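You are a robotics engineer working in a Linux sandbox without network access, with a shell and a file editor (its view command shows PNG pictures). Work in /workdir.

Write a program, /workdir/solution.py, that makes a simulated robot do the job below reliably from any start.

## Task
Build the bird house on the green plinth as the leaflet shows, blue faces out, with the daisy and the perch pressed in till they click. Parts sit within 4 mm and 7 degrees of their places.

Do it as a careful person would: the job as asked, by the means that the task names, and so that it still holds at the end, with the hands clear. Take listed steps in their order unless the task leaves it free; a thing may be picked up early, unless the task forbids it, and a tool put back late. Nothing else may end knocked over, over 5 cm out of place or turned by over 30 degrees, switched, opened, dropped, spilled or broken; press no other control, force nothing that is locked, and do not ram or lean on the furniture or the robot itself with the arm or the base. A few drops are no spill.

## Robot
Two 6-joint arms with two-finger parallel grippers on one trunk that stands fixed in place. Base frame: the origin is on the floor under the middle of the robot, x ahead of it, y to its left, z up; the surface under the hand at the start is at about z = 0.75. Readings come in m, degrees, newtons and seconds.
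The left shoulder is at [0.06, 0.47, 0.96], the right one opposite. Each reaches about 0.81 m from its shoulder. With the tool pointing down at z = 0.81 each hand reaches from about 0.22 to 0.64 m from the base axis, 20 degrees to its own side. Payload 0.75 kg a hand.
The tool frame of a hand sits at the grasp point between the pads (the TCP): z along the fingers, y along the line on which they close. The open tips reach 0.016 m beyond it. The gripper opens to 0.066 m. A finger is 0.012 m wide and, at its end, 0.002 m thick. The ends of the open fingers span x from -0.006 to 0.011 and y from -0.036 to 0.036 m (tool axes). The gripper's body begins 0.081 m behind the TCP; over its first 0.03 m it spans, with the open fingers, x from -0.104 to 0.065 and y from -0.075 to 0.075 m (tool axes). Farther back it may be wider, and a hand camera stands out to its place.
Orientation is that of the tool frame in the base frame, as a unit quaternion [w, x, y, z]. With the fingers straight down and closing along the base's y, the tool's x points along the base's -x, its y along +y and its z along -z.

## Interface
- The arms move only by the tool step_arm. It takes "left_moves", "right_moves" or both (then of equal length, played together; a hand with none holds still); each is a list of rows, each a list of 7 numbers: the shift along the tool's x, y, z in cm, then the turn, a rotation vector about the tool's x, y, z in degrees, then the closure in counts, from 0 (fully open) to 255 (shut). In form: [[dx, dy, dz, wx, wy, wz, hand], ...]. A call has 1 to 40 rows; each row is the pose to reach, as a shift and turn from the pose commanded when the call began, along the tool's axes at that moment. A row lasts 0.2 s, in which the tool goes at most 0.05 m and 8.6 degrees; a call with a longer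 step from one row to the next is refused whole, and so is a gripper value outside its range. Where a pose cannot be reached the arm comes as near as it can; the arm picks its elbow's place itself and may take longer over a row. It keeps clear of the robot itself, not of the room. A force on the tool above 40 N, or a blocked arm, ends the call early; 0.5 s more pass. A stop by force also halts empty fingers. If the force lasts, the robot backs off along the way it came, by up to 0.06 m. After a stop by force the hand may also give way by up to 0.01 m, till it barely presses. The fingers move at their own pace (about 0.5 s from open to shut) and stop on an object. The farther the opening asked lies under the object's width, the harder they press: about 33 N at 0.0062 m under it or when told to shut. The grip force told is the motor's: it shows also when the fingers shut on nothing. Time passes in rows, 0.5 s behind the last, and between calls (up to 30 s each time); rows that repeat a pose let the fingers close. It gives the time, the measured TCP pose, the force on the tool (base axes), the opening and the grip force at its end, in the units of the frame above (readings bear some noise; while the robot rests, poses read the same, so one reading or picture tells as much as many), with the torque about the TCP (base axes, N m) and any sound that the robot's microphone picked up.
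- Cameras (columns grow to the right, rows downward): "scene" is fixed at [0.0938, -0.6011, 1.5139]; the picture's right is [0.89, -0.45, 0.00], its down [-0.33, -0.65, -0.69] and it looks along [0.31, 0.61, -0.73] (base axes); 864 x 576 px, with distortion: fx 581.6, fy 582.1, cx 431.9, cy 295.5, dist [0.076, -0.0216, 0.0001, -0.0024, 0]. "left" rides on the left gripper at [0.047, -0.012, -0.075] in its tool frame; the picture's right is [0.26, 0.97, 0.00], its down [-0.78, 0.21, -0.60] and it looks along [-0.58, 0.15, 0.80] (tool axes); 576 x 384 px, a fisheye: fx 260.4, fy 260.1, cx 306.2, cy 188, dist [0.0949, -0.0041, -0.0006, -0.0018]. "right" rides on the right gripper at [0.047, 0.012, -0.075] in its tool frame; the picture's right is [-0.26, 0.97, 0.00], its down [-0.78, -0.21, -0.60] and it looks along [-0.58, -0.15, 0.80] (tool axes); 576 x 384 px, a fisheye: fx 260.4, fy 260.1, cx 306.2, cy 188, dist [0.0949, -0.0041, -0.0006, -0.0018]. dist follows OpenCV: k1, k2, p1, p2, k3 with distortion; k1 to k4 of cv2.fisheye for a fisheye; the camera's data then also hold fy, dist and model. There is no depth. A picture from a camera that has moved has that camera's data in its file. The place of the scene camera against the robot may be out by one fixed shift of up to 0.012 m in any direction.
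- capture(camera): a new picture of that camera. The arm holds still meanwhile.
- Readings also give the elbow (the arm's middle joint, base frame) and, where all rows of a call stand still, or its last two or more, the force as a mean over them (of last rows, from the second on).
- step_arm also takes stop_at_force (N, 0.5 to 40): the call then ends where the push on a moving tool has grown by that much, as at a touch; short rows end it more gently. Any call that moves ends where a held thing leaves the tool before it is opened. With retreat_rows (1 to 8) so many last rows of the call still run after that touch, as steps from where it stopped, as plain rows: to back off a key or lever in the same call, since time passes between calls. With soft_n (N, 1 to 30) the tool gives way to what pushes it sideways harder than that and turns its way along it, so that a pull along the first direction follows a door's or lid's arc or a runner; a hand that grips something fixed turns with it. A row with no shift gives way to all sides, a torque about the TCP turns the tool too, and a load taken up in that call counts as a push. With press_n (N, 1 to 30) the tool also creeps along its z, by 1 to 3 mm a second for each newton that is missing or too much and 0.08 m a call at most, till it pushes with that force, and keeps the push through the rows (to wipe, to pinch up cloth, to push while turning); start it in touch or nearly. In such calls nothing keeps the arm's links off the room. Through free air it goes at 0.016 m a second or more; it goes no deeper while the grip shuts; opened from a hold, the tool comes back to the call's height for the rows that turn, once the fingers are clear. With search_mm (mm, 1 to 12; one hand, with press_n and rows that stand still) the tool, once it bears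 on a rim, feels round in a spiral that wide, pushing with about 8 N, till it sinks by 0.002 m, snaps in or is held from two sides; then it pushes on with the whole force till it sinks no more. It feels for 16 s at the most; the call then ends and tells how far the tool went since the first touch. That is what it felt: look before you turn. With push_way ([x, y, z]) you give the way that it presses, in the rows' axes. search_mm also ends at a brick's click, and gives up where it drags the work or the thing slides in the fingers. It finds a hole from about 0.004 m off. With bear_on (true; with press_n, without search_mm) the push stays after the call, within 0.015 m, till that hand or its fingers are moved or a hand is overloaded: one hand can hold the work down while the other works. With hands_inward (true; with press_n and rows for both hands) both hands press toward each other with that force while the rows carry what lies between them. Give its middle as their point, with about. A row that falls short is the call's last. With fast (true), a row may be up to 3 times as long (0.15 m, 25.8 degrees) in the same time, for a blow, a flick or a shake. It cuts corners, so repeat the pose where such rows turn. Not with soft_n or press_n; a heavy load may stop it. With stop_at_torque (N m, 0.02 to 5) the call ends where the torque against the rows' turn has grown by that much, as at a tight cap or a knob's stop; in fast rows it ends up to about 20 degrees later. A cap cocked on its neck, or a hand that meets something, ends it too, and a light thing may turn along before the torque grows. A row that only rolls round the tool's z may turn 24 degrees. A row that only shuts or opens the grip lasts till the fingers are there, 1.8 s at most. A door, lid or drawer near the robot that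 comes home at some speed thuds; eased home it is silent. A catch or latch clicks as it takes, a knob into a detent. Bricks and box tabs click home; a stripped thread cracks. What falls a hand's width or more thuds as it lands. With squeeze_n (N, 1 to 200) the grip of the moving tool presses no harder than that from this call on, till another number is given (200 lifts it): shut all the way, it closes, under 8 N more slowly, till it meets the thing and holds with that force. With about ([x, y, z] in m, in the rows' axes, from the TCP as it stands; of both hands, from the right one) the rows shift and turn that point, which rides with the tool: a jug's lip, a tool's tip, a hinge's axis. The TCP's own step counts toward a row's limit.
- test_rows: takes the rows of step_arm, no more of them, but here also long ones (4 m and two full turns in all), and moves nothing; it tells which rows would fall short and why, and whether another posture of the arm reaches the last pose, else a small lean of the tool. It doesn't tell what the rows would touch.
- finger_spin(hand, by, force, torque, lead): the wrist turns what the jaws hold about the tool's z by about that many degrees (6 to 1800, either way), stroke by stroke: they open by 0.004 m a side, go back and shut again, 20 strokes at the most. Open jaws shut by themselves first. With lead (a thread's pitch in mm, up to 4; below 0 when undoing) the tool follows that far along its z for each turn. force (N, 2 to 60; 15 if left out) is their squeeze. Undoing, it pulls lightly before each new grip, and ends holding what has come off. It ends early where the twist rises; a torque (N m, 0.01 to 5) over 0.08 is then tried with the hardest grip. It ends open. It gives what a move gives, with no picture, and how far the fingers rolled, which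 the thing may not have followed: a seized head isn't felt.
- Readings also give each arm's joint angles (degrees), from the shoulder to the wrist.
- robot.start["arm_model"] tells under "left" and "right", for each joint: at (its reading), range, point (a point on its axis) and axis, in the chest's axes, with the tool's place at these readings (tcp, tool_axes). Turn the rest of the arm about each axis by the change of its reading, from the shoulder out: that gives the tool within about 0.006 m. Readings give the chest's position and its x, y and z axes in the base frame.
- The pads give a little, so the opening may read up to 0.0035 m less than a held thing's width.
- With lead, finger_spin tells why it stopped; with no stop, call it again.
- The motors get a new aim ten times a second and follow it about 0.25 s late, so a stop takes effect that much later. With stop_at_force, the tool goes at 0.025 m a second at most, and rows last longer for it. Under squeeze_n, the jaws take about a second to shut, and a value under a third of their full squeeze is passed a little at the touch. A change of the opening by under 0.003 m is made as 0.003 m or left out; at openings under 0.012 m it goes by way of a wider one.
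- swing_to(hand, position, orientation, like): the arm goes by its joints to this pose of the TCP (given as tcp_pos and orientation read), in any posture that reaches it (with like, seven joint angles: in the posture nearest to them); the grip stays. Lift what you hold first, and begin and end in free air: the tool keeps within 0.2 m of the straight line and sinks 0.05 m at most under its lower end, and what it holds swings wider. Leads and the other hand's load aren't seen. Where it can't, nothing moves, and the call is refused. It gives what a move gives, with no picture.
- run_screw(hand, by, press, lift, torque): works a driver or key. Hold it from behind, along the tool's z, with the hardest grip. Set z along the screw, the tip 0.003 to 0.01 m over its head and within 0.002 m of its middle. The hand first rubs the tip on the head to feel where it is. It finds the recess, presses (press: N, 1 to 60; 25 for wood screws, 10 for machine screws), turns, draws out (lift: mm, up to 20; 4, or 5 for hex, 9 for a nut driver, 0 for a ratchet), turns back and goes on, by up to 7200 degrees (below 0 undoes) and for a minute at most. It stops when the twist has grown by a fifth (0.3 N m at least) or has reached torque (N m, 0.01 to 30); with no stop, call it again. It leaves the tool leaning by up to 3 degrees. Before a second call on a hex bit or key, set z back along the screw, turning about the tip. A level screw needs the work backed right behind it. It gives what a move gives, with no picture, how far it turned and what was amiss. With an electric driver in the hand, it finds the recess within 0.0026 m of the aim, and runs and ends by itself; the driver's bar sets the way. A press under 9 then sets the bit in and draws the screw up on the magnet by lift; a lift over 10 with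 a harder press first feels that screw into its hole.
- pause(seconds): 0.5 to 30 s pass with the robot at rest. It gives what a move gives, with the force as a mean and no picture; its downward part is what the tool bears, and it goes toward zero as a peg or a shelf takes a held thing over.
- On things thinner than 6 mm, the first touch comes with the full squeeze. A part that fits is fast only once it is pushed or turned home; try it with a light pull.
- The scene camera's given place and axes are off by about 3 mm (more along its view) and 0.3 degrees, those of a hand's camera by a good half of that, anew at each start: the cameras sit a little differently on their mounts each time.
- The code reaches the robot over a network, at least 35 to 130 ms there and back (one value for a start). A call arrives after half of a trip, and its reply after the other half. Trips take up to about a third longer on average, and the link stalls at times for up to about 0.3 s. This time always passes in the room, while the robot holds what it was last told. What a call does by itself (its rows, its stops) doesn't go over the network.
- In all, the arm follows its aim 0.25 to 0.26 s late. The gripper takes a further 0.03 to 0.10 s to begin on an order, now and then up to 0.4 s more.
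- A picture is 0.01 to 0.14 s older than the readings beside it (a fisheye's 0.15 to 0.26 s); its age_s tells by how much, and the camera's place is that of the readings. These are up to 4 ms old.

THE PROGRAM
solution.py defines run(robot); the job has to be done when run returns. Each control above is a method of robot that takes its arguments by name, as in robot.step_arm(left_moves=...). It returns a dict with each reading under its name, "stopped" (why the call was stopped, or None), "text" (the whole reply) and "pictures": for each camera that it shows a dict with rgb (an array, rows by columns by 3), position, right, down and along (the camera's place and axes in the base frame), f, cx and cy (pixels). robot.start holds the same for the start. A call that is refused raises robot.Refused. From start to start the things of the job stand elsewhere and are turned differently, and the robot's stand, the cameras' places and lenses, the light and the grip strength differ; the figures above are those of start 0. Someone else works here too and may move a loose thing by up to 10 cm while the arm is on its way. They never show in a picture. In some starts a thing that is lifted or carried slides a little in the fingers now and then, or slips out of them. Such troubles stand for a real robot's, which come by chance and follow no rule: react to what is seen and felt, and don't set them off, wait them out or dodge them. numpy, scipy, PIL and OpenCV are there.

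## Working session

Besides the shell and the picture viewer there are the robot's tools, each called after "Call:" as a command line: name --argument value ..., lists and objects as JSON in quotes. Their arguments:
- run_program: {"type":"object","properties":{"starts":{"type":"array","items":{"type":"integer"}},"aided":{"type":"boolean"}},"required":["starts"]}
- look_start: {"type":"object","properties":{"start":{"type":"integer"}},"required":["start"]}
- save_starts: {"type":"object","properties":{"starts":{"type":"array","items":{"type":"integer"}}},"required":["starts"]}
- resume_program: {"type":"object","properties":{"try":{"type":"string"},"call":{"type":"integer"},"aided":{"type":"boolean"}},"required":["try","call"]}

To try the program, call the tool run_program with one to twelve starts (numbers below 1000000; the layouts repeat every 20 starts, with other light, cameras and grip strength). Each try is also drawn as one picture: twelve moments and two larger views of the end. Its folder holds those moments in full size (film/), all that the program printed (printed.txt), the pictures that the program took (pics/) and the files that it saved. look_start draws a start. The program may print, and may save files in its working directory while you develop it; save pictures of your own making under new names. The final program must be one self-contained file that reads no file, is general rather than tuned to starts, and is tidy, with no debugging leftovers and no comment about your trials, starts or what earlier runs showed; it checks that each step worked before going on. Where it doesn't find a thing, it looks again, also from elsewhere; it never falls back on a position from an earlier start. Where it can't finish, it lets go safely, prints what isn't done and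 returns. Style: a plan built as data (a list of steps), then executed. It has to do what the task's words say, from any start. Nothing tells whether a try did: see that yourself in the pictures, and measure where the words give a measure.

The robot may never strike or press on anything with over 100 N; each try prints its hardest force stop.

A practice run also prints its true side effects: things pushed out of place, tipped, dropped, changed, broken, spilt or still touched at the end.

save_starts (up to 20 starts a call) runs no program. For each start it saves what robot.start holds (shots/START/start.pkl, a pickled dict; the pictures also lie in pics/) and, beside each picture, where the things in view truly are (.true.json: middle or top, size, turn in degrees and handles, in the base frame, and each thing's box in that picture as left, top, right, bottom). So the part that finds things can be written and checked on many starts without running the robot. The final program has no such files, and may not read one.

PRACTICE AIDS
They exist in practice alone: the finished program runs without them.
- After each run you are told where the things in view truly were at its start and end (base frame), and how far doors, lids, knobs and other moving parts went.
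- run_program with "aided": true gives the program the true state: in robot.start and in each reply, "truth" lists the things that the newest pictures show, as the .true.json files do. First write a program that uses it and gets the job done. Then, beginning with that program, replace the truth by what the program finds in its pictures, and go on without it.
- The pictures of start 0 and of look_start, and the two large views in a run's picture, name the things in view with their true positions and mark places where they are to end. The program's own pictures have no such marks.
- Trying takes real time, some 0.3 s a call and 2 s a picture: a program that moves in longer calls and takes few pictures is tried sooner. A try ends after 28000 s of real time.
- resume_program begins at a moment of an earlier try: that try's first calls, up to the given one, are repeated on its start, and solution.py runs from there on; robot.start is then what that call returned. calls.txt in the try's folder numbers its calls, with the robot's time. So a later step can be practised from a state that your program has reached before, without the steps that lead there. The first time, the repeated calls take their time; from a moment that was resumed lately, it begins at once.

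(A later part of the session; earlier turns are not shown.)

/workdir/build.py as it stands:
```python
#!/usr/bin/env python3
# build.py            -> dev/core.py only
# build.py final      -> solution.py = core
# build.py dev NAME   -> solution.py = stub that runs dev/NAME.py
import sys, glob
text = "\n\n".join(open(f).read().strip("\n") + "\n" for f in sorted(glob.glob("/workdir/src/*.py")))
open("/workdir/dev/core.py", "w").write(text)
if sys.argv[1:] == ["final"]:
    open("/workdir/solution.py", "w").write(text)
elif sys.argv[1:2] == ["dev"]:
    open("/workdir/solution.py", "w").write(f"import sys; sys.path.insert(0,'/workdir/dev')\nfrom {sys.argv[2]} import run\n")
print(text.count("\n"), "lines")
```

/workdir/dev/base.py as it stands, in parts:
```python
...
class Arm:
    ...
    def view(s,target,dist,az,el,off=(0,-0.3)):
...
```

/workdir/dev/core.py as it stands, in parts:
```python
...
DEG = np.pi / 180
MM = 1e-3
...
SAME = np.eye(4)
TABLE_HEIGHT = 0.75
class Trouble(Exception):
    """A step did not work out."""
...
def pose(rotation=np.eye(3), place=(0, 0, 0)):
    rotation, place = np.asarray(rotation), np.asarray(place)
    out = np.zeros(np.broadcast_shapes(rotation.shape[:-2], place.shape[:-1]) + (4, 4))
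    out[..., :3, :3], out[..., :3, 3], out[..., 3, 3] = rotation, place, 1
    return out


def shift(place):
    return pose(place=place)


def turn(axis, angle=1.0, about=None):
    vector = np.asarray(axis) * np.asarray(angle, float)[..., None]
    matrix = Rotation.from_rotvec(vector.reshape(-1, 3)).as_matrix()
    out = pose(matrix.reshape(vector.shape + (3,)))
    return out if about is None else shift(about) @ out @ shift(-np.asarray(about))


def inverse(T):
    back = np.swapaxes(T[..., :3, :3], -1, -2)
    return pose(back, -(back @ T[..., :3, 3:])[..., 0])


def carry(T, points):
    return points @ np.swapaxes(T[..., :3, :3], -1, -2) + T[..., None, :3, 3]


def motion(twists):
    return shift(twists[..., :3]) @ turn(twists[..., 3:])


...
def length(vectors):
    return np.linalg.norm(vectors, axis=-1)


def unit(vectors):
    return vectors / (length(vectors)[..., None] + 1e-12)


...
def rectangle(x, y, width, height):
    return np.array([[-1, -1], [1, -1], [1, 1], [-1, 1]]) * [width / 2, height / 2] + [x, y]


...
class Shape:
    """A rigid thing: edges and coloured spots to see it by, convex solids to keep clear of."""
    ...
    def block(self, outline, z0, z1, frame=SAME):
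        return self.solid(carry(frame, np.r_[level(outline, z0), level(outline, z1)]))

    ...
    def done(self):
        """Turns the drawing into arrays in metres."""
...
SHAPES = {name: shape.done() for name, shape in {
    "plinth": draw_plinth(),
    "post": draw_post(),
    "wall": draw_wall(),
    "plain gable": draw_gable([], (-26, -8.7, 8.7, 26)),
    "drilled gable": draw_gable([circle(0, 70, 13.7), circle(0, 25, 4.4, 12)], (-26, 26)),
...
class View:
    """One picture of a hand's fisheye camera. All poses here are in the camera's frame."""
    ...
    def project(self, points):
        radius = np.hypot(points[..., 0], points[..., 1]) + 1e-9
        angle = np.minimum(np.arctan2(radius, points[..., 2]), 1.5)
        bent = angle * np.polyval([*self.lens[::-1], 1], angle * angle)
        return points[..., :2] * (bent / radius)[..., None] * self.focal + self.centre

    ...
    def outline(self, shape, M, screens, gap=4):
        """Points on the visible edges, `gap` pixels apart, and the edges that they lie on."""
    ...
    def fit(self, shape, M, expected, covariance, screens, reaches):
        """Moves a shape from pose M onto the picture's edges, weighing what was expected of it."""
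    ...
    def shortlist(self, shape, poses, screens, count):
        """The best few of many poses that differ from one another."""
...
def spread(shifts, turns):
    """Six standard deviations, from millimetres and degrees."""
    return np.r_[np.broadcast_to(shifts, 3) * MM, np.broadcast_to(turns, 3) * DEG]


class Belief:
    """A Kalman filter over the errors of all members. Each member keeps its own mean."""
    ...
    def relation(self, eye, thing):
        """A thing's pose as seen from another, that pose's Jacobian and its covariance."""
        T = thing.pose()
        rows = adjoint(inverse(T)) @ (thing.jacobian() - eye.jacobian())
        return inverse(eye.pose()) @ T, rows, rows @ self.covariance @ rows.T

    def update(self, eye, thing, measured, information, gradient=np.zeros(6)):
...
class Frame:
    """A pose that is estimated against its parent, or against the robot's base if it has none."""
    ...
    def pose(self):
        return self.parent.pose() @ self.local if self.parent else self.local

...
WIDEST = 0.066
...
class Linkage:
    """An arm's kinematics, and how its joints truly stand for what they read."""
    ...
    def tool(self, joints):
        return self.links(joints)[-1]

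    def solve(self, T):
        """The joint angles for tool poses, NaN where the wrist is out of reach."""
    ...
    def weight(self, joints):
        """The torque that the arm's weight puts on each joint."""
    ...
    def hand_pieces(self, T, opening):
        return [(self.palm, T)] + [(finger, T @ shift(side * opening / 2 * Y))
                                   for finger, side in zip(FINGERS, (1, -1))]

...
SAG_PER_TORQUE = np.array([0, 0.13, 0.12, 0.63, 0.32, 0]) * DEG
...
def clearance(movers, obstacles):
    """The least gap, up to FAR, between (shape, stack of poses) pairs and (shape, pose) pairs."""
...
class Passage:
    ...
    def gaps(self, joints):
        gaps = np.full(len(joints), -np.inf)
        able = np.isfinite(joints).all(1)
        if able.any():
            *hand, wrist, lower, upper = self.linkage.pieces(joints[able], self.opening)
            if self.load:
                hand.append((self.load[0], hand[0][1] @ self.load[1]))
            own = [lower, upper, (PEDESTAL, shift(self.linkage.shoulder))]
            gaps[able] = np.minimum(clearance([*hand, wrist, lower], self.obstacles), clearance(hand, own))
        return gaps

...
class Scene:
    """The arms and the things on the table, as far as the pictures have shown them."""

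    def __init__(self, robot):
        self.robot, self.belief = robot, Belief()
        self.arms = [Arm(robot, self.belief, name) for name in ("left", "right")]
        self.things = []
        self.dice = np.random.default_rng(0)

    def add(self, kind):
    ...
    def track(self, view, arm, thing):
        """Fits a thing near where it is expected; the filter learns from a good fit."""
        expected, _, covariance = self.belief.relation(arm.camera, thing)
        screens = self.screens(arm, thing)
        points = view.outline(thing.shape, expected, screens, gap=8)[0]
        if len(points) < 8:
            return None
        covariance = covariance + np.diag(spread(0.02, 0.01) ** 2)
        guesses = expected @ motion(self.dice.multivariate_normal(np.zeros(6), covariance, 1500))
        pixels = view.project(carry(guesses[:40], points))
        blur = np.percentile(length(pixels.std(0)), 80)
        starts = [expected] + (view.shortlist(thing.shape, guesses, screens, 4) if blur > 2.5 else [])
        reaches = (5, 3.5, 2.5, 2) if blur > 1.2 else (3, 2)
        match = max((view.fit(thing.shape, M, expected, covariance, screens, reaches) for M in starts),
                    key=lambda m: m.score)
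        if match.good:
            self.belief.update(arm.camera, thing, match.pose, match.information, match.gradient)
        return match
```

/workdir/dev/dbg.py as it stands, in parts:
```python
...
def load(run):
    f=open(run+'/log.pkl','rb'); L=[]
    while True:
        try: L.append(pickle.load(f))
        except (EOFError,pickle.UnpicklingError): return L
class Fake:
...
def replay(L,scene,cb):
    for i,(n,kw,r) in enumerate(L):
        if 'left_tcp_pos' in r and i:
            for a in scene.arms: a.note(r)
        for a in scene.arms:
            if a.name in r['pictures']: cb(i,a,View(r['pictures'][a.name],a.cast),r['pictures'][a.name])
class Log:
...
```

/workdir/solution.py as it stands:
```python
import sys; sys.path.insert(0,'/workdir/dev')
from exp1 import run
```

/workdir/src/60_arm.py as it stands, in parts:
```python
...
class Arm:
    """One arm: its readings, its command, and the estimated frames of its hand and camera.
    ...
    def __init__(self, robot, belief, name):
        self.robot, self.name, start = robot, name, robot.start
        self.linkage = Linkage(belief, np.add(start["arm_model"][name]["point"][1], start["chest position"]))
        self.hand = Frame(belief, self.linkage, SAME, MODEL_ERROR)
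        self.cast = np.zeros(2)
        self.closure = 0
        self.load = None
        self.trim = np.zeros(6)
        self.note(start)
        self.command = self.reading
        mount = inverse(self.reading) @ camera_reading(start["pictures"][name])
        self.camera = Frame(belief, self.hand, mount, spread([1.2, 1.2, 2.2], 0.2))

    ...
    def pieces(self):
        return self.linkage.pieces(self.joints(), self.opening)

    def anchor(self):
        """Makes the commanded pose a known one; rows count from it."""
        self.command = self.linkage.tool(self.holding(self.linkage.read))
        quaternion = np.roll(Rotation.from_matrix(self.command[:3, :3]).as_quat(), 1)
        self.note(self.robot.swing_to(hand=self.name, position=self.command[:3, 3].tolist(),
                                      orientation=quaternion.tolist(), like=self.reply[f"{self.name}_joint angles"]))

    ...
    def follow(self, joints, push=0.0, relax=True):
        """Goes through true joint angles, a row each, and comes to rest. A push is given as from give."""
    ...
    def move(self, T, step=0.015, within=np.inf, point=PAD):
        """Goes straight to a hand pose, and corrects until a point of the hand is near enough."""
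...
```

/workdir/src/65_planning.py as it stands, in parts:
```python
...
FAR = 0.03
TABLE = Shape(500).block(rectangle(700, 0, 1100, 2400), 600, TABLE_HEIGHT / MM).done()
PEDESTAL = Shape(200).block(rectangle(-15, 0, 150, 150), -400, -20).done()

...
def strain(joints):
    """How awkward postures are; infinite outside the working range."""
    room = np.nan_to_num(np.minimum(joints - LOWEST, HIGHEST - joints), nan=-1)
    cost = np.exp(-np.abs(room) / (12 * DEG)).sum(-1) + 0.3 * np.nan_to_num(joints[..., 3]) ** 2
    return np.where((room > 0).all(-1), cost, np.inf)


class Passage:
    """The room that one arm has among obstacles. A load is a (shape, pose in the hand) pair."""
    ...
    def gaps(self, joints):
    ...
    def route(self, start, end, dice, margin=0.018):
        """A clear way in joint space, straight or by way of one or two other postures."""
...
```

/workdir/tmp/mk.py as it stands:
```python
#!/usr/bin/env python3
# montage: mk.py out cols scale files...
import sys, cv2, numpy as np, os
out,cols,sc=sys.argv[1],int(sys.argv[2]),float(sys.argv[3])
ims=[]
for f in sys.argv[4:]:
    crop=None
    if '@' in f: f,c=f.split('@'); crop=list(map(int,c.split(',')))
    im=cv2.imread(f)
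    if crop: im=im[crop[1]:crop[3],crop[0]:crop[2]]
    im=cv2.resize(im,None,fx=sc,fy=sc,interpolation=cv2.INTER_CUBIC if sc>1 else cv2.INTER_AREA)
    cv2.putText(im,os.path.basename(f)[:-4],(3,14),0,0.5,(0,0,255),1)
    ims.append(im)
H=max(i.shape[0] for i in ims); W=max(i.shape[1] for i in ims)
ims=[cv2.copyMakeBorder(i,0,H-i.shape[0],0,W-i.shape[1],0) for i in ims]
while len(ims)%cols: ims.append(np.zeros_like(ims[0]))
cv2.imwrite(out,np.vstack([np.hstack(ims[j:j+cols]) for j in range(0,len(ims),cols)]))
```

```bash
cd /workdir; cat > src/70_scene.py <<'E'
# --------------------------------------------------------------------------------------- the scene

PARKED = np.array([0, -32, 128, 0, 70, 0]) * DEG
SIGHT = unit(np.array([0, -0.33, 1]))


class Thing(Frame):
    def __init__(self, belief, kind):
        super().__init__(belief)
        self.kind, self.shape = kind, SHAPES[kind]
        self.known = False

    def put(self, parent, T, deviations, axes=None):
        super().put(parent, T, deviations, axes)
        self.known = True

    def middle(self):
        return carry(self.pose(), self.shape.middle[None])[0]


class Scene:
    """The arms and the things on the table, as far as the pictures have shown them."""

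    def __init__(self, robot):
        self.robot, self.belief = robot, Belief()
        self.arms = [Arm(robot, self.belief, name) for name in ("left", "right")]
        self.table = Frame(self.belief, None, shift(TABLE_HEIGHT * Z), spread([0, 0, 2], 0))
        self.things = []
        self.unseen = [(UNSEEN, SAME)]
        self.dice = np.random.default_rng(0)

    def add(self, kind):
        self.things.append(Thing(self.belief, kind))
        return self.things[-1]

    def other(self, arm):
        return self.arms[arm is self.arms[0]]

    def fixtures(self, *left_out):
        """What stands on the table, and the table itself."""
        return [(thing.shape, thing.pose()) for thing in self.things if thing.known and thing not in left_out
                and not any(thing is arm.load for arm in self.arms)] + [(TABLE, self.table.pose())] + self.unseen

    def passage(self, arm, *left_out):
        other = self.other(arm)
        carried = [(other.load.shape, other.load.pose())] if other.load not in (None, *left_out) else []
        return Passage(arm, self.fixtures(*left_out) + other.pieces() + carried, arm.opening,
                       arm.load and (arm.load.shape, arm.load.local))

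    def go(self, arm, joints):
        way = self.passage(arm).route(arm.joints(), joints, self.dice)
        if way is None:
            raise Trouble(f"the {arm.name} arm has no clear way")
        arm.follow(way)

    def park(self, arm):
        if length(arm.joints() - PARKED) > 5 * DEG:
            self.go(arm, PARKED)

    def screens(self, arm, thing, joints=None):
        """Everything that may hide a thing from an arm's camera, now or in another posture."""
        hand = arm.hand.pose() if joints is None else arm.linkage.tool(joints)
        eye = inverse(hand @ arm.camera.local)
        things = [(other.shape, hand @ other.local if other is arm.load else other.pose(), -0.3 * MM)
                  for other in self.things if other.known and other is not thing]
        arms = arm.linkage.hand_pieces(hand, arm.opening)[1:] + self.other(arm).pieces()
        return [(shape, eye @ T, grown) for shape, T, grown in things + [(*piece, 1.5 * MM) for piece in arms]]

    def face(self, arm, point, distance, things=(), before=()):
        """Brings a camera to where it sees things about a point well, in a direction unlike those before."""
        count, dice = 4000, self.dice
        toward = unit(dice.normal(size=(count, 3)) * [1, 1, 0.6] - 1.2 * Z)
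        across = unit(np.cross(toward, dice.normal(size=(count, 3))))
        eyes = pose(np.stack([across, np.cross(toward, across), toward], -1),
                    point - toward * distance * dice.uniform(0.9, 1.25, (count, 1)))
        sights = unit(SIGHT + dice.normal(size=(count, 3)) * [0.15, 0.05, 0])
        joints = arm.linkage.solve(eyes @ turn(np.cross(sights, Z)) @ inverse(arm.camera.local))
        cost = strain(joints) + 0.25 * length(joints - arm.joints()) + 1.5 * toward[:, 2]
        cost += sum(3 * np.exp((toward @ direction - 1) / 0.08) for direction in before)
        best = np.argsort(cost)[:min(150, np.isfinite(cost).sum())]
        best = best[self.passage(arm).gaps(joints[best]) > 0.025][:14]
        for i, thing in product(best, things):
            M = inverse(arm.linkage.tool(joints[i]) @ arm.camera.local) @ thing.pose()
            seen = arm.lens.outline(thing.shape, M, self.screens(arm, thing, joints[i]), gap=8)[0]
            cost[i] -= 1.5 * np.log(3 + np.exp(-length(carry(thing.pose(), seen) - point) / 0.1).sum())
        for i in best[np.argsort(cost[best])][:3]:
            way = self.passage(arm).route(arm.joints(), joints[i], dice)
            if way is not None:
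                arm.follow(way)
                return toward[i]
        raise Trouble(f"the {arm.name} camera finds no place to look from")

    def snap(self, arm):
        return View(self.robot.capture(camera=arm.name)["pictures"][arm.name], arm.cast)

    def track(self, view, arm, thing):
        """Fits a thing near where it is expected; the filter learns from a good fit."""
        expected, _, covariance = self.belief.relation(arm.camera, thing)
        screens = self.screens(arm, thing)
        points = view.outline(thing.shape, expected, screens, gap=8)[0]
        if len(points) < 8:
            return None
        covariance = covariance + np.diag(spread(0.02, 0.01) ** 2)
        guesses = expected @ motion(self.dice.multivariate_normal(np.zeros(6), covariance, 1500))
        pixels = view.project(carry(guesses[:40], points))
        blur = np.percentile(length(pixels.std(0)), 80)
        starts = [expected] + (view.shortlist(thing.shape, guesses, screens, 4) if blur > 2.5 else [])
        reaches = (5, 3.5, 2.5, 2) if blur > 1.2 else (3, 2)
        match = max((view.fit(thing.shape, M, expected, covariance, screens, reaches) for M in starts),
                    key=lambda m: m.score)
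        if match.good:
            self.belief.update(arm.camera, thing, match.pose, match.information, match.gradient)
        return match
E
python3 - <<'E'
def sub(f,a,b):
    s=open(f).read(); assert s.count(a)==1,(f,a,s.count(a)); open(f,'w').write(s.replace(a,b))
sub('src/65_planning.py','''TABLE = Shape(500).block(rectangle(700, 0, 1100, 2400), 600, TABLE_HEIGHT / MM).done()
''','''TABLE = Shape(500).block(rectangle(700, 0, 1000, 2400), -150, 0).done()
UNSEEN = Shape(500).block(rectangle(700, 0, 1000, 2400), 700, 940).block(rectangle(900, 0, 700, 2400), 700, 1050).done()
''')
sub('src/60_arm.py','''        self.closure = 0
''','''        self.lens = View(start["pictures"][name], self.cast)
        self.closure = 0
''')
E
cat > dev/exp2.py <<'E'
from dbg import *
def run(robot):
    robot=Log(robot); sc=Scene(robot); marks=[]
    for a in sc.arms:
        a.anchor(); sc.snap(a); a.move(shift([0,0,max(0,1.06-a.hand.pose()[2,3])])@a.hand.pose(),0.03)
    for a in sc.arms: sc.park(a)
    for a,sg in zip(sc.arms,(1,-1)):
        before=[]
        for y in (0,0,0):
            before.append(sc.face(a,np.array([.4,y*sg,.77]),.32,before=before)); sc.snap(a)
        before=[]
        for y in (.28,.28,.28):
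            before.append(sc.face(a,np.array([.4,y*sg,.77]),.32,before=before)); sc.snap(a)
        sc.park(a)
E
./build.py dev exp2
```

```text
1046 lines
```

Call:
run_program --starts '[1]' --aided true

```text
start 1: the program crashed; ended at 32 s after 19 calls; force stops 0; side effects: none; picture: runs/012_start1/film.png
truly, at the start (base frame, m): bird house plinth middle [0.43, -0.088, 0.763], turned 176.0 degrees; grooved post middle [0.363, 0.161, 0.82], turned -96.0 degrees; grooved post middle [0.443, 0.153, 0.82], turned -6.0 degrees; grooved post middle [0.357, 0.097, 0.82], turned -96.0 degrees; grooved post middle [0.436, 0.088, 0.82], turned 174.0 degrees; side wall middle [0.344, 0.284, 0.81], turned -96.0 degrees; side wall middle [0.391, 0.279, 0.81], turned -96.0 degrees; drilled gable middle [0.443, 0.274, 0.841], turned -96.0 degrees; plain gable middle [0.488, 0.269, 0.841], turned -96.0 degrees; picket fence middle [0.415, -0.485, 0.792], turned -91.0 degrees; picket fence middle [0.468, -0.486, 0.792], turned -91.0 degrees; pitched roof middle [0.446, -0.293, 0.809], turned 175.0 degrees; daisy ring middle [0.315, -0.4, 0.767], turned 177.0 degrees; perch peg middle [0.371, -0.448, 0.767], turned -98.0 degrees; parts board middle [0.412, -0.385, 0.761], turned -91.0 degrees; leaflet middle [0.651, -0.335, 0.883], turned -91.0 degrees
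truly, at the end (base frame, m): bird house plinth middle [0.43, -0.088, 0.763], turned 176.0 degrees; grooved post middle [0.363, 0.161, 0.82], turned -96.0 degrees; grooved post middle [0.443, 0.153, 0.82], turned -6.0 degrees; grooved post middle [0.357, 0.097, 0.82], turned -96.0 degrees; grooved post middle [0.436, 0.088, 0.82], turned 174.0 degrees; side wall middle [0.344, 0.284, 0.81], turned -96.0 degrees; side wall middle [0.391, 0.279, 0.81], turned -96.0 degrees; drilled gable middle [0.443, 0.274, 0.841], turned -96.0 degrees; plain gable middle [0.488, 0.269, 0.841], turned -96.0 degrees; picket fence middle [0.415, -0.485, 0.792], turned -91.0 degrees; picket fence middle [0.468, -0.486, 0.792], turned -91.0 degrees; pitched roof middle [0.446, -0.293, 0.809], turned 175.0 degrees; daisy ring middle [0.315, -0.4, 0.767], turned 177.0 degrees; perch peg middle [0.371, -0.448, 0.767], turned -98.0 degrees; parts board middle [0.407, 0.197, 0.765], turned -96.0 degrees; parts board middle [0.412, -0.385, 0.761], turned -91.0 degrees
Traceback (most recent call last):
  File "/workdir/dev/exp2.py", line 13, in run
    before.append(sc.face(a,np.array([.4,y*sg,.77]),.32,before=before)); sc.snap(a)
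                  ~~~~~~~^^^^^^^^^^^^^^^^^^^^^^^^^^^^^^^^^^^^^^^^^^^^^
  File "/workdir/dev/core.py", line 1024, in face
    raise Trouble(f"the {arm.name} camera finds no place to look from")
core.Trouble: the left camera finds no place to look from
```

```bash
cd /workdir; cat > tmp/t6.py <<'E'
import sys; sys.path.insert(0,'dev')
from dbg import *
import time
L=load('runs/012_start1'); sc=Scene(Fake(L[0][2]))
replay(L,sc,lambda *a:None)
print([n for n,_,_ in L])
a=sc.arms[1]; print([ (x.joints()/DEG) for x in sc.arms], a.hand.pose()[:3,3])
a=sc.arms[0]
dice=sc.dice; count=4000; point=np.array([.4,.28,.77]); distance=.32
toward = unit(dice.normal(size=(count, 3)) * [1, 1, 0.6] - 1.2 * Z)
across = unit(np.cross(toward, dice.normal(size=(count, 3))))
eyes = pose(np.stack([across, np.cross(toward, across), toward], -1), point - toward * distance * dice.uniform(0.9, 1.25, (count, 1)))
sights = unit(SIGHT + dice.normal(size=(count, 3)) * [0.15, 0.05, 0])
joints = a.linkage.solve(eyes @ turn(np.cross(sights, Z)) @ inverse(a.camera.local))
c=strain(joints); ok=np.isfinite(c); print(ok.sum()); t=time.time(); g=sc.passage(a).gaps(joints[ok]); print(time.time()-t,(g>.025).sum(), np.percentile(g,[10,50,90]))
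print(a.linkage.tool(joints[ok])[:,2,3].round(2)[:30], g[:30])
E
python3 tmp/t6.py
```

```text
['start', 'swing_to', 'capture', 'step_arm', 'swing_to', 'capture', 'step_arm', 'step_arm', 'step_arm', 'step_arm', 'capture', 'step_arm', 'capture', 'step_arm', 'capture', 'step_arm', 'capture', 'step_arm', 'step_arm', 'capture']
[array([ -32.75,   18.58,   77.26,   -4.38,   86.74, -136.88]), array([ -0.24, -31.89, 128.08,   0.09,  69.68,  -0.49])] [ 0.3  -0.47  1.02]
2064
0.3952219486236572 30 [-0.06 -0.    0.02]
[1.06 1.01 0.95 0.92 0.95 0.95 1.03 0.79 0.9  0.87 0.99 0.8  1.06 0.89 1.05 0.85 0.93 0.91 0.86 0.95 1.07 0.87 0.97 1.06 1.04 0.85 0.97 0.92 0.97 1.  ] [ 0.02  0.01 -0.03 -0.08 -0.   -0.01  0.01 -0.06 -0.    0.01  0.02 -0.    0.02 -0.12  0.02 -0.03 -0.04 -0.04 -0.07 -0.01  0.02 -0.12  0.01  0.02  0.01  0.01  0.01 -0.04 -0.   -0.  ]
```

```bash
cd /workdir; cat > tmp/ed.py <<'E'
def sub(f,a,b,n=1):
    import glob
    f=glob.glob(f'/workdir/src/{f}*')[0] if len(f)<4 else f
    s=open(f).read(); assert s.count(a)==n,(f,a,s.count(a)); open(f,'w').write(s.replace(a,b))
E
python3 - <<'E'
import sys; sys.path.insert(0,'tmp')
from ed import sub
sub('65','clearance(hand, own))','clearance(hand, own) + 0.012)')
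sub('70','[:min(150, np','[:min(300, np')
sub('dev/exp2.py','.32,before','.36,before',2)
E
./build.py dev exp2
cat > dev/dry.py <<'E'
from dbg import *
import json
class Dry:
    """kinematic stand-in"""
    Refused=RuntimeError
    def __init__(s,n):
        s.start=pickle.load(open(f'/workdir/shots/{n}/start.pkl','rb')); s.r=dict(s.start); s.calls=0
        s.lk={k:Linkage(Belief(),np.add(s.start["arm_model"][k]["point"][1], s.start["chest position"])) for k in('left','right')}; s.cmd={}
    def setp(s,k,T):
        s.cmd[k]=T; l=s.lk[k]; q=l.solve(T); R=l.tool(q+SAG_PER_TORQUE*l.weight(q))
        s.r=dict(s.r); s.r[k+'_tcp_pos']=R[:3,3]; s.r[k+'_orientation']=np.roll(Rotation.from_matrix(R[:3,:3]).as_quat(),1); s.r['stopped']=None; s.r['text']=''; s.calls+=1
        return s.r
    def swing_to(s,hand,position,orientation,like): return s.setp(hand,pose(Rotation.from_quat(np.roll(orientation,-1)).as_matrix(),position))
    def step_arm(s,left_moves=None,right_moves=None,**kw):
        for k,m in (('left',left_moves),('right',right_moves)):
            if m: m=np.array(m[-1]); s.setp(k,s.cmd[k]@motion(np.r_[m[:3]/100,m[3:6]*DEG])); s.r[k+'_width']=WIDEST*(1-m[6]/255)
        return s.r
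    def capture(s,camera): return s.start
E
cat > tmp/t6.py <<'E'
import sys; sys.path.insert(0,'dev')
from dry import *
import exp2,time
exp2.Log=lambda r:r
for n in range(20):
    t=time.time(); r=Dry(n)
    try: exp2.run(r); print(n,r.calls,round(time.time()-t,1),end=' | ')
    except Trouble as e: print(n,e,r.calls)
E
cd tmp; python3 -c "
import os; os.chdir('..'); exec(open('tmp/t6.py').read())"
```

```text
1046 lines
0 23 1.6 | 1 23 1.7 | 2 22 1.7 | 3 22 1.9 | 4 the left arm does not reach that far 1
5 23 1.8 | 6 23 1.8 | 7 22 1.6 | 8 22 1.6 | 9 22 1.6 | 10 22 1.6 | 11 23 1.6 | 12 22 1.5 | 13 23 1.8 | 14 23 1.8 | 15 22 1.6 | 16 22 1.6 | 17 22 1.5 | 18 22 1.6 | 19 23 1.6 | 
```

```bash
cd /workdir; sed -i 's/; a.move(shift(\[0,0,max.*$//' dev/exp2.py; python3 tmp/t6.py
```

```text
0 21 1.6 | 1 21 1.5 | 2 20 1.6 | 3 20 1.6 | 4 22 1.8 | 5 21 1.8 | 6 21 1.8 | 7 20 1.7 | 8 20 1.6 | 9 20 1.7 | 10 20 1.7 | 11 21 1.6 | 12 20 1.6 | 13 21 1.8 | 14 21 1.7 | 15 20 1.7 | 16 20 1.6 | 17 20 1.6 | 18 20 1.6 | 19 21 1.8 | 
```

Call:
run_program --starts '[2,4,6,13,18,10]' --aided true

```text
start 2: the program ran to its end; ended at 68 s after 34 calls; force stops 0; side effects: none; picture: runs/013_start2/film.png
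truly, at the start (base frame, m): bird house plinth middle [0.402, 0.054, 0.763], turned 110.0 degrees; grooved post middle [0.368, 0.31, 0.82], turned -79.0 degrees; grooved post middle [0.447, 0.325, 0.82], turned 11.0 degrees; grooved post middle [0.38, 0.246, 0.82], turned -79.0 degrees; grooved post middle [0.459, 0.261, 0.82], turned -169.0 degrees; side wall middle [0.314, 0.422, 0.81], turned -79.0 degrees; side wall middle [0.361, 0.431, 0.81], turned -79.0 degrees; drilled gable middle [0.412, 0.44, 0.841], turned -79.0 degrees; plain gable middle [0.456, 0.449, 0.841], turned -79.0 degrees; picket fence middle [0.42, -0.335, 0.792], turned -90.0 degrees; picket fence middle [0.473, -0.335, 0.792], turned -90.0 degrees; pitched roof middle [0.435, -0.175, 0.809], turned -90.0 degrees; daisy ring middle [0.347, -0.287, 0.767], turned -90.0 degrees; perch peg middle [0.53, -0.392, 0.758], turned 141.0 degrees; parts board middle [0.415, -0.235, 0.761], turned -90.0 degrees; leaflet middle [0.649, -0.184, 0.883], turned -91.0 degrees
truly, at the end (base frame, m): bird house plinth middle [0.402, 0.054, 0.763], turned 110.0 degrees; grooved post middle [0.368, 0.31, 0.82], turned -79.0 degrees; grooved post middle [0.447, 0.325, 0.82], turned 11.0 degrees; grooved post middle [0.38, 0.246, 0.82], turned -79.0 degrees; grooved post middle [0.459, 0.261, 0.82], turned -169.0 degrees; side wall middle [0.314, 0.422, 0.81], turned -79.0 degrees; side wall middle [0.361, 0.431, 0.81], turned -79.0 degrees; drilled gable middle [0.412, 0.44, 0.841], turned -79.0 degrees; plain gable middle [0.456, 0.449, 0.841], turned -79.0 degrees; picket fence middle [0.42, -0.335, 0.792], turned -90.0 degrees; picket fence middle [0.473, -0.335, 0.792], turned -90.0 degrees;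 pitched roof middle [0.435, -0.175, 0.809], turned -90.0 degrees; daisy ring middle [0.347, -0.287, 0.767], turned -90.0 degrees; perch peg middle [0.53, -0.392, 0.758], turned 141.0 degrees; art brush middle [0.29, -0.54, 0.755], turned -90.0 degrees; gel swatch tile middle [0.39, -0.45, 0.751], turned -90.0 degrees
truly, parts that move: thirty second key slides from 0 (shut) to 2 (open) mm: -0 at the start, -0 to -0 on the way, -0 at the end; sixty second key slides from 0 (shut) to 2 (open) mm: -0 at the start, -0 to -0 on the way, -0 at the end

start 4: the program ran to its end; ended at 66 s after 35 calls; force stops 0; side effects: none; picture: runs/013_start4/film.png
truly, at the start (base frame, m): bird house plinth middle [0.395, -0.1, 0.763], turned -90.0 degrees; grooved post middle [0.284, 0.142, 0.82], turned -92.0 degrees; grooved post middle [0.364, 0.139, 0.82], turned -2.0 degrees; grooved post middle [0.282, 0.077, 0.82], turned -92.0 degrees; grooved post middle [0.362, 0.074, 0.82], turned 178.0 degrees; side wall middle [0.255, 0.263, 0.81], turned -92.0 degrees; side wall middle [0.303, 0.261, 0.81], turned -92.0 degrees; drilled gable middle [0.355, 0.259, 0.841], turned -92.0 degrees; plain gable middle [0.401, 0.258, 0.841], turned -92.0 degrees; picket fence middle [0.373, -0.479, 0.792], turned -92.0 degrees; picket fence middle [0.426, -0.481, 0.792], turned -92.0 degrees; pitched roof middle [0.394, -0.319, 0.809], turned -92.0 degrees; daisy ring middle [0.302, -0.428, 0.767], turned -92.0 degrees; perch peg middle [0.471, -0.546, 0.758], turned -51.0 degrees; leaflet middle [0.602, -0.322, 0.883], turned -91.0 degrees; parts board middle [0.372, -0.379, 0.761], turned -92.0 degrees
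truly, at the end (base frame, m): bird house plinth middle [0.395, -0.1, 0.763], turned -90.0 degrees; grooved post middle [0.284, 0.142, 0.82], turned -92.0 degrees; grooved post middle [0.364, 0.139, 0.82], turned -2.0 degrees; grooved post middle [0.282, 0.077, 0.82], turned -92.0 degrees; grooved post middle [0.362, 0.074, 0.82], turned 178.0 degrees; side wall middle [0.255, 0.263, 0.81], turned -92.0 degrees; side wall middle [0.303, 0.261, 0.81], turned -92.0 degrees; drilled gable middle [0.355, 0.259, 0.841], turned -92.0 degrees; plain gable middle [0.401, 0.258, 0.841], turned -92.0 degrees; picket fence middle [0.373, -0.479, 0.792], turned -92.0 degrees; picket fence middle [0.426, -0.481, 0.792], turned -92.0 degrees; pitched roof middle [0.394, -0.319, 0.809], turned -92.0 degrees; daisy ring middle [0.302, -0.428, 0.767], turned -92.0 degrees; perch peg middle [0.471, -0.546, 0.758], turned -51.0 degrees; parts board middle [0.372, -0.379, 0.761], turned -92.0 degrees; gel swatch tile middle [0.34, -0.6, 0.751], turned -90.0 degrees

start 6: the program ran to its end; ended at 65 s after 34 calls; force stops 0; side effects: none; picture: runs/013_start6/film.png
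truly, at the start (base frame, m): bird house plinth middle [0.489, -0.01, 0.763], turned -87.0 degrees; grooved post middle [0.418, 0.231, 0.82], turned -95.0 degrees; grooved post middle [0.498, 0.224, 0.82], turned -5.0 degrees; grooved post middle [0.412, 0.166, 0.82], turned -95.0 degrees; grooved post middle [0.492, 0.159, 0.82], turned 175.0 degrees; side wall middle [0.398, 0.354, 0.81], turned -95.0 degrees; side wall middle [0.445, 0.349, 0.81], turned -95.0 degrees; drilled gable middle [0.497, 0.344, 0.841], turned -95.0 degrees; plain gable middle [0.542, 0.34, 0.841], turned -95.0 degrees; picket fence middle [0.468, -0.433, 0.792], turned -94.0 degrees; picket fence middle [0.521, -0.436, 0.792], turned -94.0 degrees; pitched roof middle [0.492, -0.274, 0.809], turned -94.0 degrees; daisy ring middle [0.398, -0.38, 0.767], turned -94.0 degrees; perch peg middle [0.36, -0.298, 0.763], turned -147.0 degrees; parts board middle [0.462, 0.267, 0.765], turned -95.0 degrees; parts board middle [0.469, -0.333, 0.761], turned -94.0 degrees
truly, at the end (base frame, m): bird house plinth middle [0.489, -0.01, 0.763], turned -87.0 degrees; grooved post middle [0.418, 0.231, 0.82], turned -95.0 degrees; grooved post middle [0.498, 0.224, 0.82], turned -5.0 degrees; grooved post middle [0.412, 0.166, 0.82], turned -95.0 degrees; grooved post middle [0.492, 0.159, 0.82], turned 175.0 degrees; side wall middle [0.398, 0.354, 0.81], turned -95.0 degrees; side wall middle [0.445, 0.349, 0.81], turned -95.0 degrees; drilled gable middle [0.497, 0.344, 0.841], turned -95.0 degrees; plain gable middle [0.542, 0.34, 0.841], turned -95.0 degrees; picket fence middle [0.468, -0.433, 0.792], turned -94.0 degrees; picket fence middle [0.521, -0.436, 0.792], turned -94.0 degrees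; pitched roof middle [0.492, -0.274, 0.809], turned -94.0 degrees; daisy ring middle [0.398, -0.38, 0.767], turned -94.0 degrees; perch peg middle [0.36, -0.298, 0.763], turned -147.0 degrees; gel swatch tile middle [0.44, -0.55, 0.751], turned -90.0 degrees; art brush middle [0.34, -0.64, 0.755], turned -90.0 degrees

start 13: the program ran to its end; ended at 68 s after 34 calls; force stops 0; side effects: none; picture: runs/013_start13/film.png
truly, at the start (base frame, m): bird house plinth middle [0.329, 0.1, 0.763], turned 174.0 degrees; grooved post middle [0.321, 0.373, 0.82], turned -84.0 degrees; grooved post middle [0.401, 0.382, 0.82], turned 6.0 degrees; grooved post middle [0.328, 0.308, 0.82], turned -84.0 degrees; grooved post middle [0.408, 0.317, 0.82], turned -174.0 degrees; side wall middle [0.276, 0.489, 0.81], turned -84.0 degrees; side wall middle [0.323, 0.494, 0.81], turned -84.0 degrees; drilled gable middle [0.375, 0.5, 0.841], turned -84.0 degrees; plain gable middle [0.42, 0.505, 0.841], turned -84.0 degrees; picket fence middle [0.361, -0.277, 0.792], turned -86.0 degrees; picket fence middle [0.414, -0.273, 0.792], turned -86.0 degrees; pitched roof middle [0.366, -0.116, 0.809], turned -86.0 degrees; daisy ring middle [0.305, -0.251, 0.767], turned -121.0 degrees; perch peg middle [0.374, -0.22, 0.767], turned 10.0 degrees; parts board middle [0.35, -0.177, 0.761], turned -86.0 degrees; leaflet middle [0.584, -0.134, 0.883], turned -88.0 degrees
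truly, at the end (base frame, m): bird house plinth middle [0.329, 0.1, 0.763], turned 174.0 degrees; grooved post middle [0.321, 0.373, 0.82], turned -84.0 degrees; grooved post middle [0.401, 0.382, 0.82], turned 6.0 degrees; grooved post middle [0.328, 0.308, 0.82], turned -84.0 degrees; grooved post middle [0.408, 0.317, 0.82], turned -174.0 degrees; side wall middle [0.276, 0.489, 0.81], turned -84.0 degrees; side wall middle [0.323, 0.494, 0.81], turned -84.0 degrees; drilled gable middle [0.375, 0.5, 0.841], turned -84.0 degrees; plain gable middle [0.42, 0.505, 0.841], turned -84.0 degrees; picket fence middle [0.361, -0.277, 0.792], turned -86.0 degrees; picket fence middle [0.414, -0.273, 0.792], turned -86.0 degrees; pitched roof middle [0.366, -0.116, 0.809], turned -86.0 degrees; daisy ring middle [0.305, -0.251, 0.767], turned -121.0 degrees; perch peg middle [0.374, -0.22, 0.767], turned 10.0 degrees; parts board middle [0.356, 0.417, 0.765], turned -84.0 degrees; thirty second key middle [0.507, -0.459, 0.849], slid to -0.0 (shut 0.0, open 0.002)
truly, parts that move: thirty second key slides from 0 (shut) to 2 (open) mm: -0 at the start, -0 to -0 on the way, -0 at the end; sixty second key slides from 0 (shut) to 2 (open) mm: -0 at the start, -0 to -0 on the way, -0 at the end

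start 18: the program ran to its end; ended at 65 s after 34 calls; force stops 0; side effects: none; picture: runs/013_start18/film.png
truly, at the start (base frame, m): bird house plinth middle [0.348, -0.109, 0.763], turned 88.0 degrees; grooved post middle [0.395, 0.134, 0.82], turned -76.0 degrees; grooved post middle [0.473, 0.153, 0.82], turned 14.0 degrees; grooved post middle [0.411, 0.071, 0.82], turned -76.0 degrees; grooved post middle [0.488, 0.09, 0.82], turned -166.0 degrees; side wall middle [0.335, 0.243, 0.81], turned -76.0 degrees; side wall middle [0.382, 0.255, 0.81], turned -76.0 degrees; drilled gable middle [0.432, 0.267, 0.841], turned -76.0 degrees; plain gable middle [0.476, 0.278, 0.841], turned -76.0 degrees; picket fence middle [0.402, -0.486, 0.792], turned -92.0 degrees; picket fence middle [0.455, -0.488, 0.792], turned -92.0 degrees; pitched roof middle [0.422, -0.327, 0.809], turned -92.0 degrees; daisy ring middle [0.33, -0.436, 0.767], turned -92.0 degrees; perch peg middle [0.331, -0.504, 0.79], turned -92.0 degrees; leaflet middle [0.631, -0.336, 0.883], turned -91.0 degrees; parts board middle [0.4, -0.386, 0.761], turned -92.0 degrees
truly, at the end (base frame, m): bird house plinth middle [0.348, -0.109, 0.763], turned 88.0 degrees; grooved post middle [0.395, 0.134, 0.82], turned -76.0 degrees; grooved post middle [0.473, 0.153, 0.82], turned 14.0 degrees; grooved post middle [0.411, 0.071, 0.82], turned -76.0 degrees; grooved post middle [0.488, 0.09, 0.82], turned -166.0 degrees; side wall middle [0.335, 0.243, 0.81], turned -76.0 degrees; side wall middle [0.382, 0.255, 0.81], turned -76.0 degrees; drilled gable middle [0.432, 0.267, 0.841], turned -76.0 degrees; plain gable middle [0.476, 0.278, 0.841], turned -76.0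 degrees; picket fence middle [0.402, -0.486, 0.792], turned -92.0 degrees; picket fence middle [0.455, -0.488, 0.792], turned -92.0 degrees; pitched roof middle [0.422, -0.327, 0.809], turned -92.0 degrees; daisy ring middle [0.33, -0.436, 0.767], turned -92.0 degrees; perch peg middle [0.331, -0.504, 0.79], turned -92.0 degrees; parts board middle [0.4, -0.386, 0.761], turned -92.0 degrees; gel swatch tile middle [0.39, -0.6, 0.751], turned -90.0 degrees

start 10: the program ran to its end; ended at 70 s after 34 calls; force stops 0; side effects: none; picture: runs/013_start10/film.png
truly, at the start (base frame, m): bird house plinth middle [0.404, 0.037, 0.763], turned -85.0 degrees; grooved post middle [0.364, 0.295, 0.82], turned -84.0 degrees; grooved post middle [0.443, 0.304, 0.82], turned 6.0 degrees; grooved post middle [0.371, 0.231, 0.82], turned -84.0 degrees; grooved post middle [0.45, 0.24, 0.82], turned -174.0 degrees; side wall middle [0.318, 0.411, 0.81], turned -84.0 degrees; side wall middle [0.366, 0.416, 0.81], turned -84.0 degrees; drilled gable middle [0.418, 0.422, 0.841], turned -84.0 degrees; plain gable middle [0.463, 0.427, 0.841], turned -84.0 degrees; picket fence middle [0.42, -0.335, 0.792], turned -90.0 degrees; picket fence middle [0.473, -0.335, 0.792], turned -90.0 degrees; pitched roof middle [0.435, -0.175, 0.809], turned -90.0 degrees; daisy ring middle [0.319, -0.392, 0.765], turned 78.0 degrees; perch peg middle [0.386, -0.413, 0.758], turned -97.0 degrees; parts board middle [0.415, -0.235, 0.761], turned -90.0 degrees; parts board middle [0.399, 0.34, 0.765], turned -84.0 degrees
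truly, at the end (base frame, m): bird house plinth middle [0.404, 0.037, 0.763], turned -85.0 degrees; grooved post middle [0.364, 0.295, 0.82], turned -84.0 degrees; grooved post middle [0.443, 0.304, 0.82], turned 6.0 degrees; grooved post middle [0.371, 0.231, 0.82], turned -84.0 degrees; grooved post middle [0.45, 0.24, 0.82], turned -174.0 degrees; side wall middle [0.318, 0.411, 0.81], turned -84.0 degrees; side wall middle [0.366, 0.416, 0.81], turned -84.0 degrees; drilled gable middle [0.418, 0.422, 0.841], turned -84.0 degrees; plain gable middle [0.463, 0.427, 0.841], turned -84.0 degrees; picket fence middle [0.42, -0.335, 0.792], turned -90.0 degrees; picket fence middle [0.473, -0.335, 0.792], turned -90.0 degrees; pitched roof middle [0.435, -0.175, 0.809], turned -90.0 degrees; daisy ring middle [0.319, -0.392, 0.765], turned 78.0 degrees; perch peg middle [0.386, -0.413, 0.758], turned -97.0 degrees; art brush middle [0.29, -0.54, 0.755], turned -90.0 degrees; gel swatch tile middle [0.39, -0.45, 0.751], turned -90.0 degrees
truly, parts that move: thirty second key slides from 0 (shut) to 2 (open) mm: -0 at the start, -0 to -0 on the way, -0 at the end; sixty second key slides from 0 (shut) to 2 (open) mm: -0 at the start, -0 to -0 on the way, -0 at the end
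```

```bash
cd /workdir; ls runs/013_start2/pics | grep png | tr '\n' ' '; python3 tmp/mk.py tmp/o.png 4 0.6 $(ls runs/013_start2/pics/*.png | grep -v scene | tail -12)
```

```text
000_left.png 000_right.png 000_scene.png 002_left.png 004_right.png 010_left.png 012_left.png 015_left.png 017_left.png 020_left.png 023_left.png 028_right.png 031_right.png 033_right.png 036_right.png 038_right.png 042_right.png 
```

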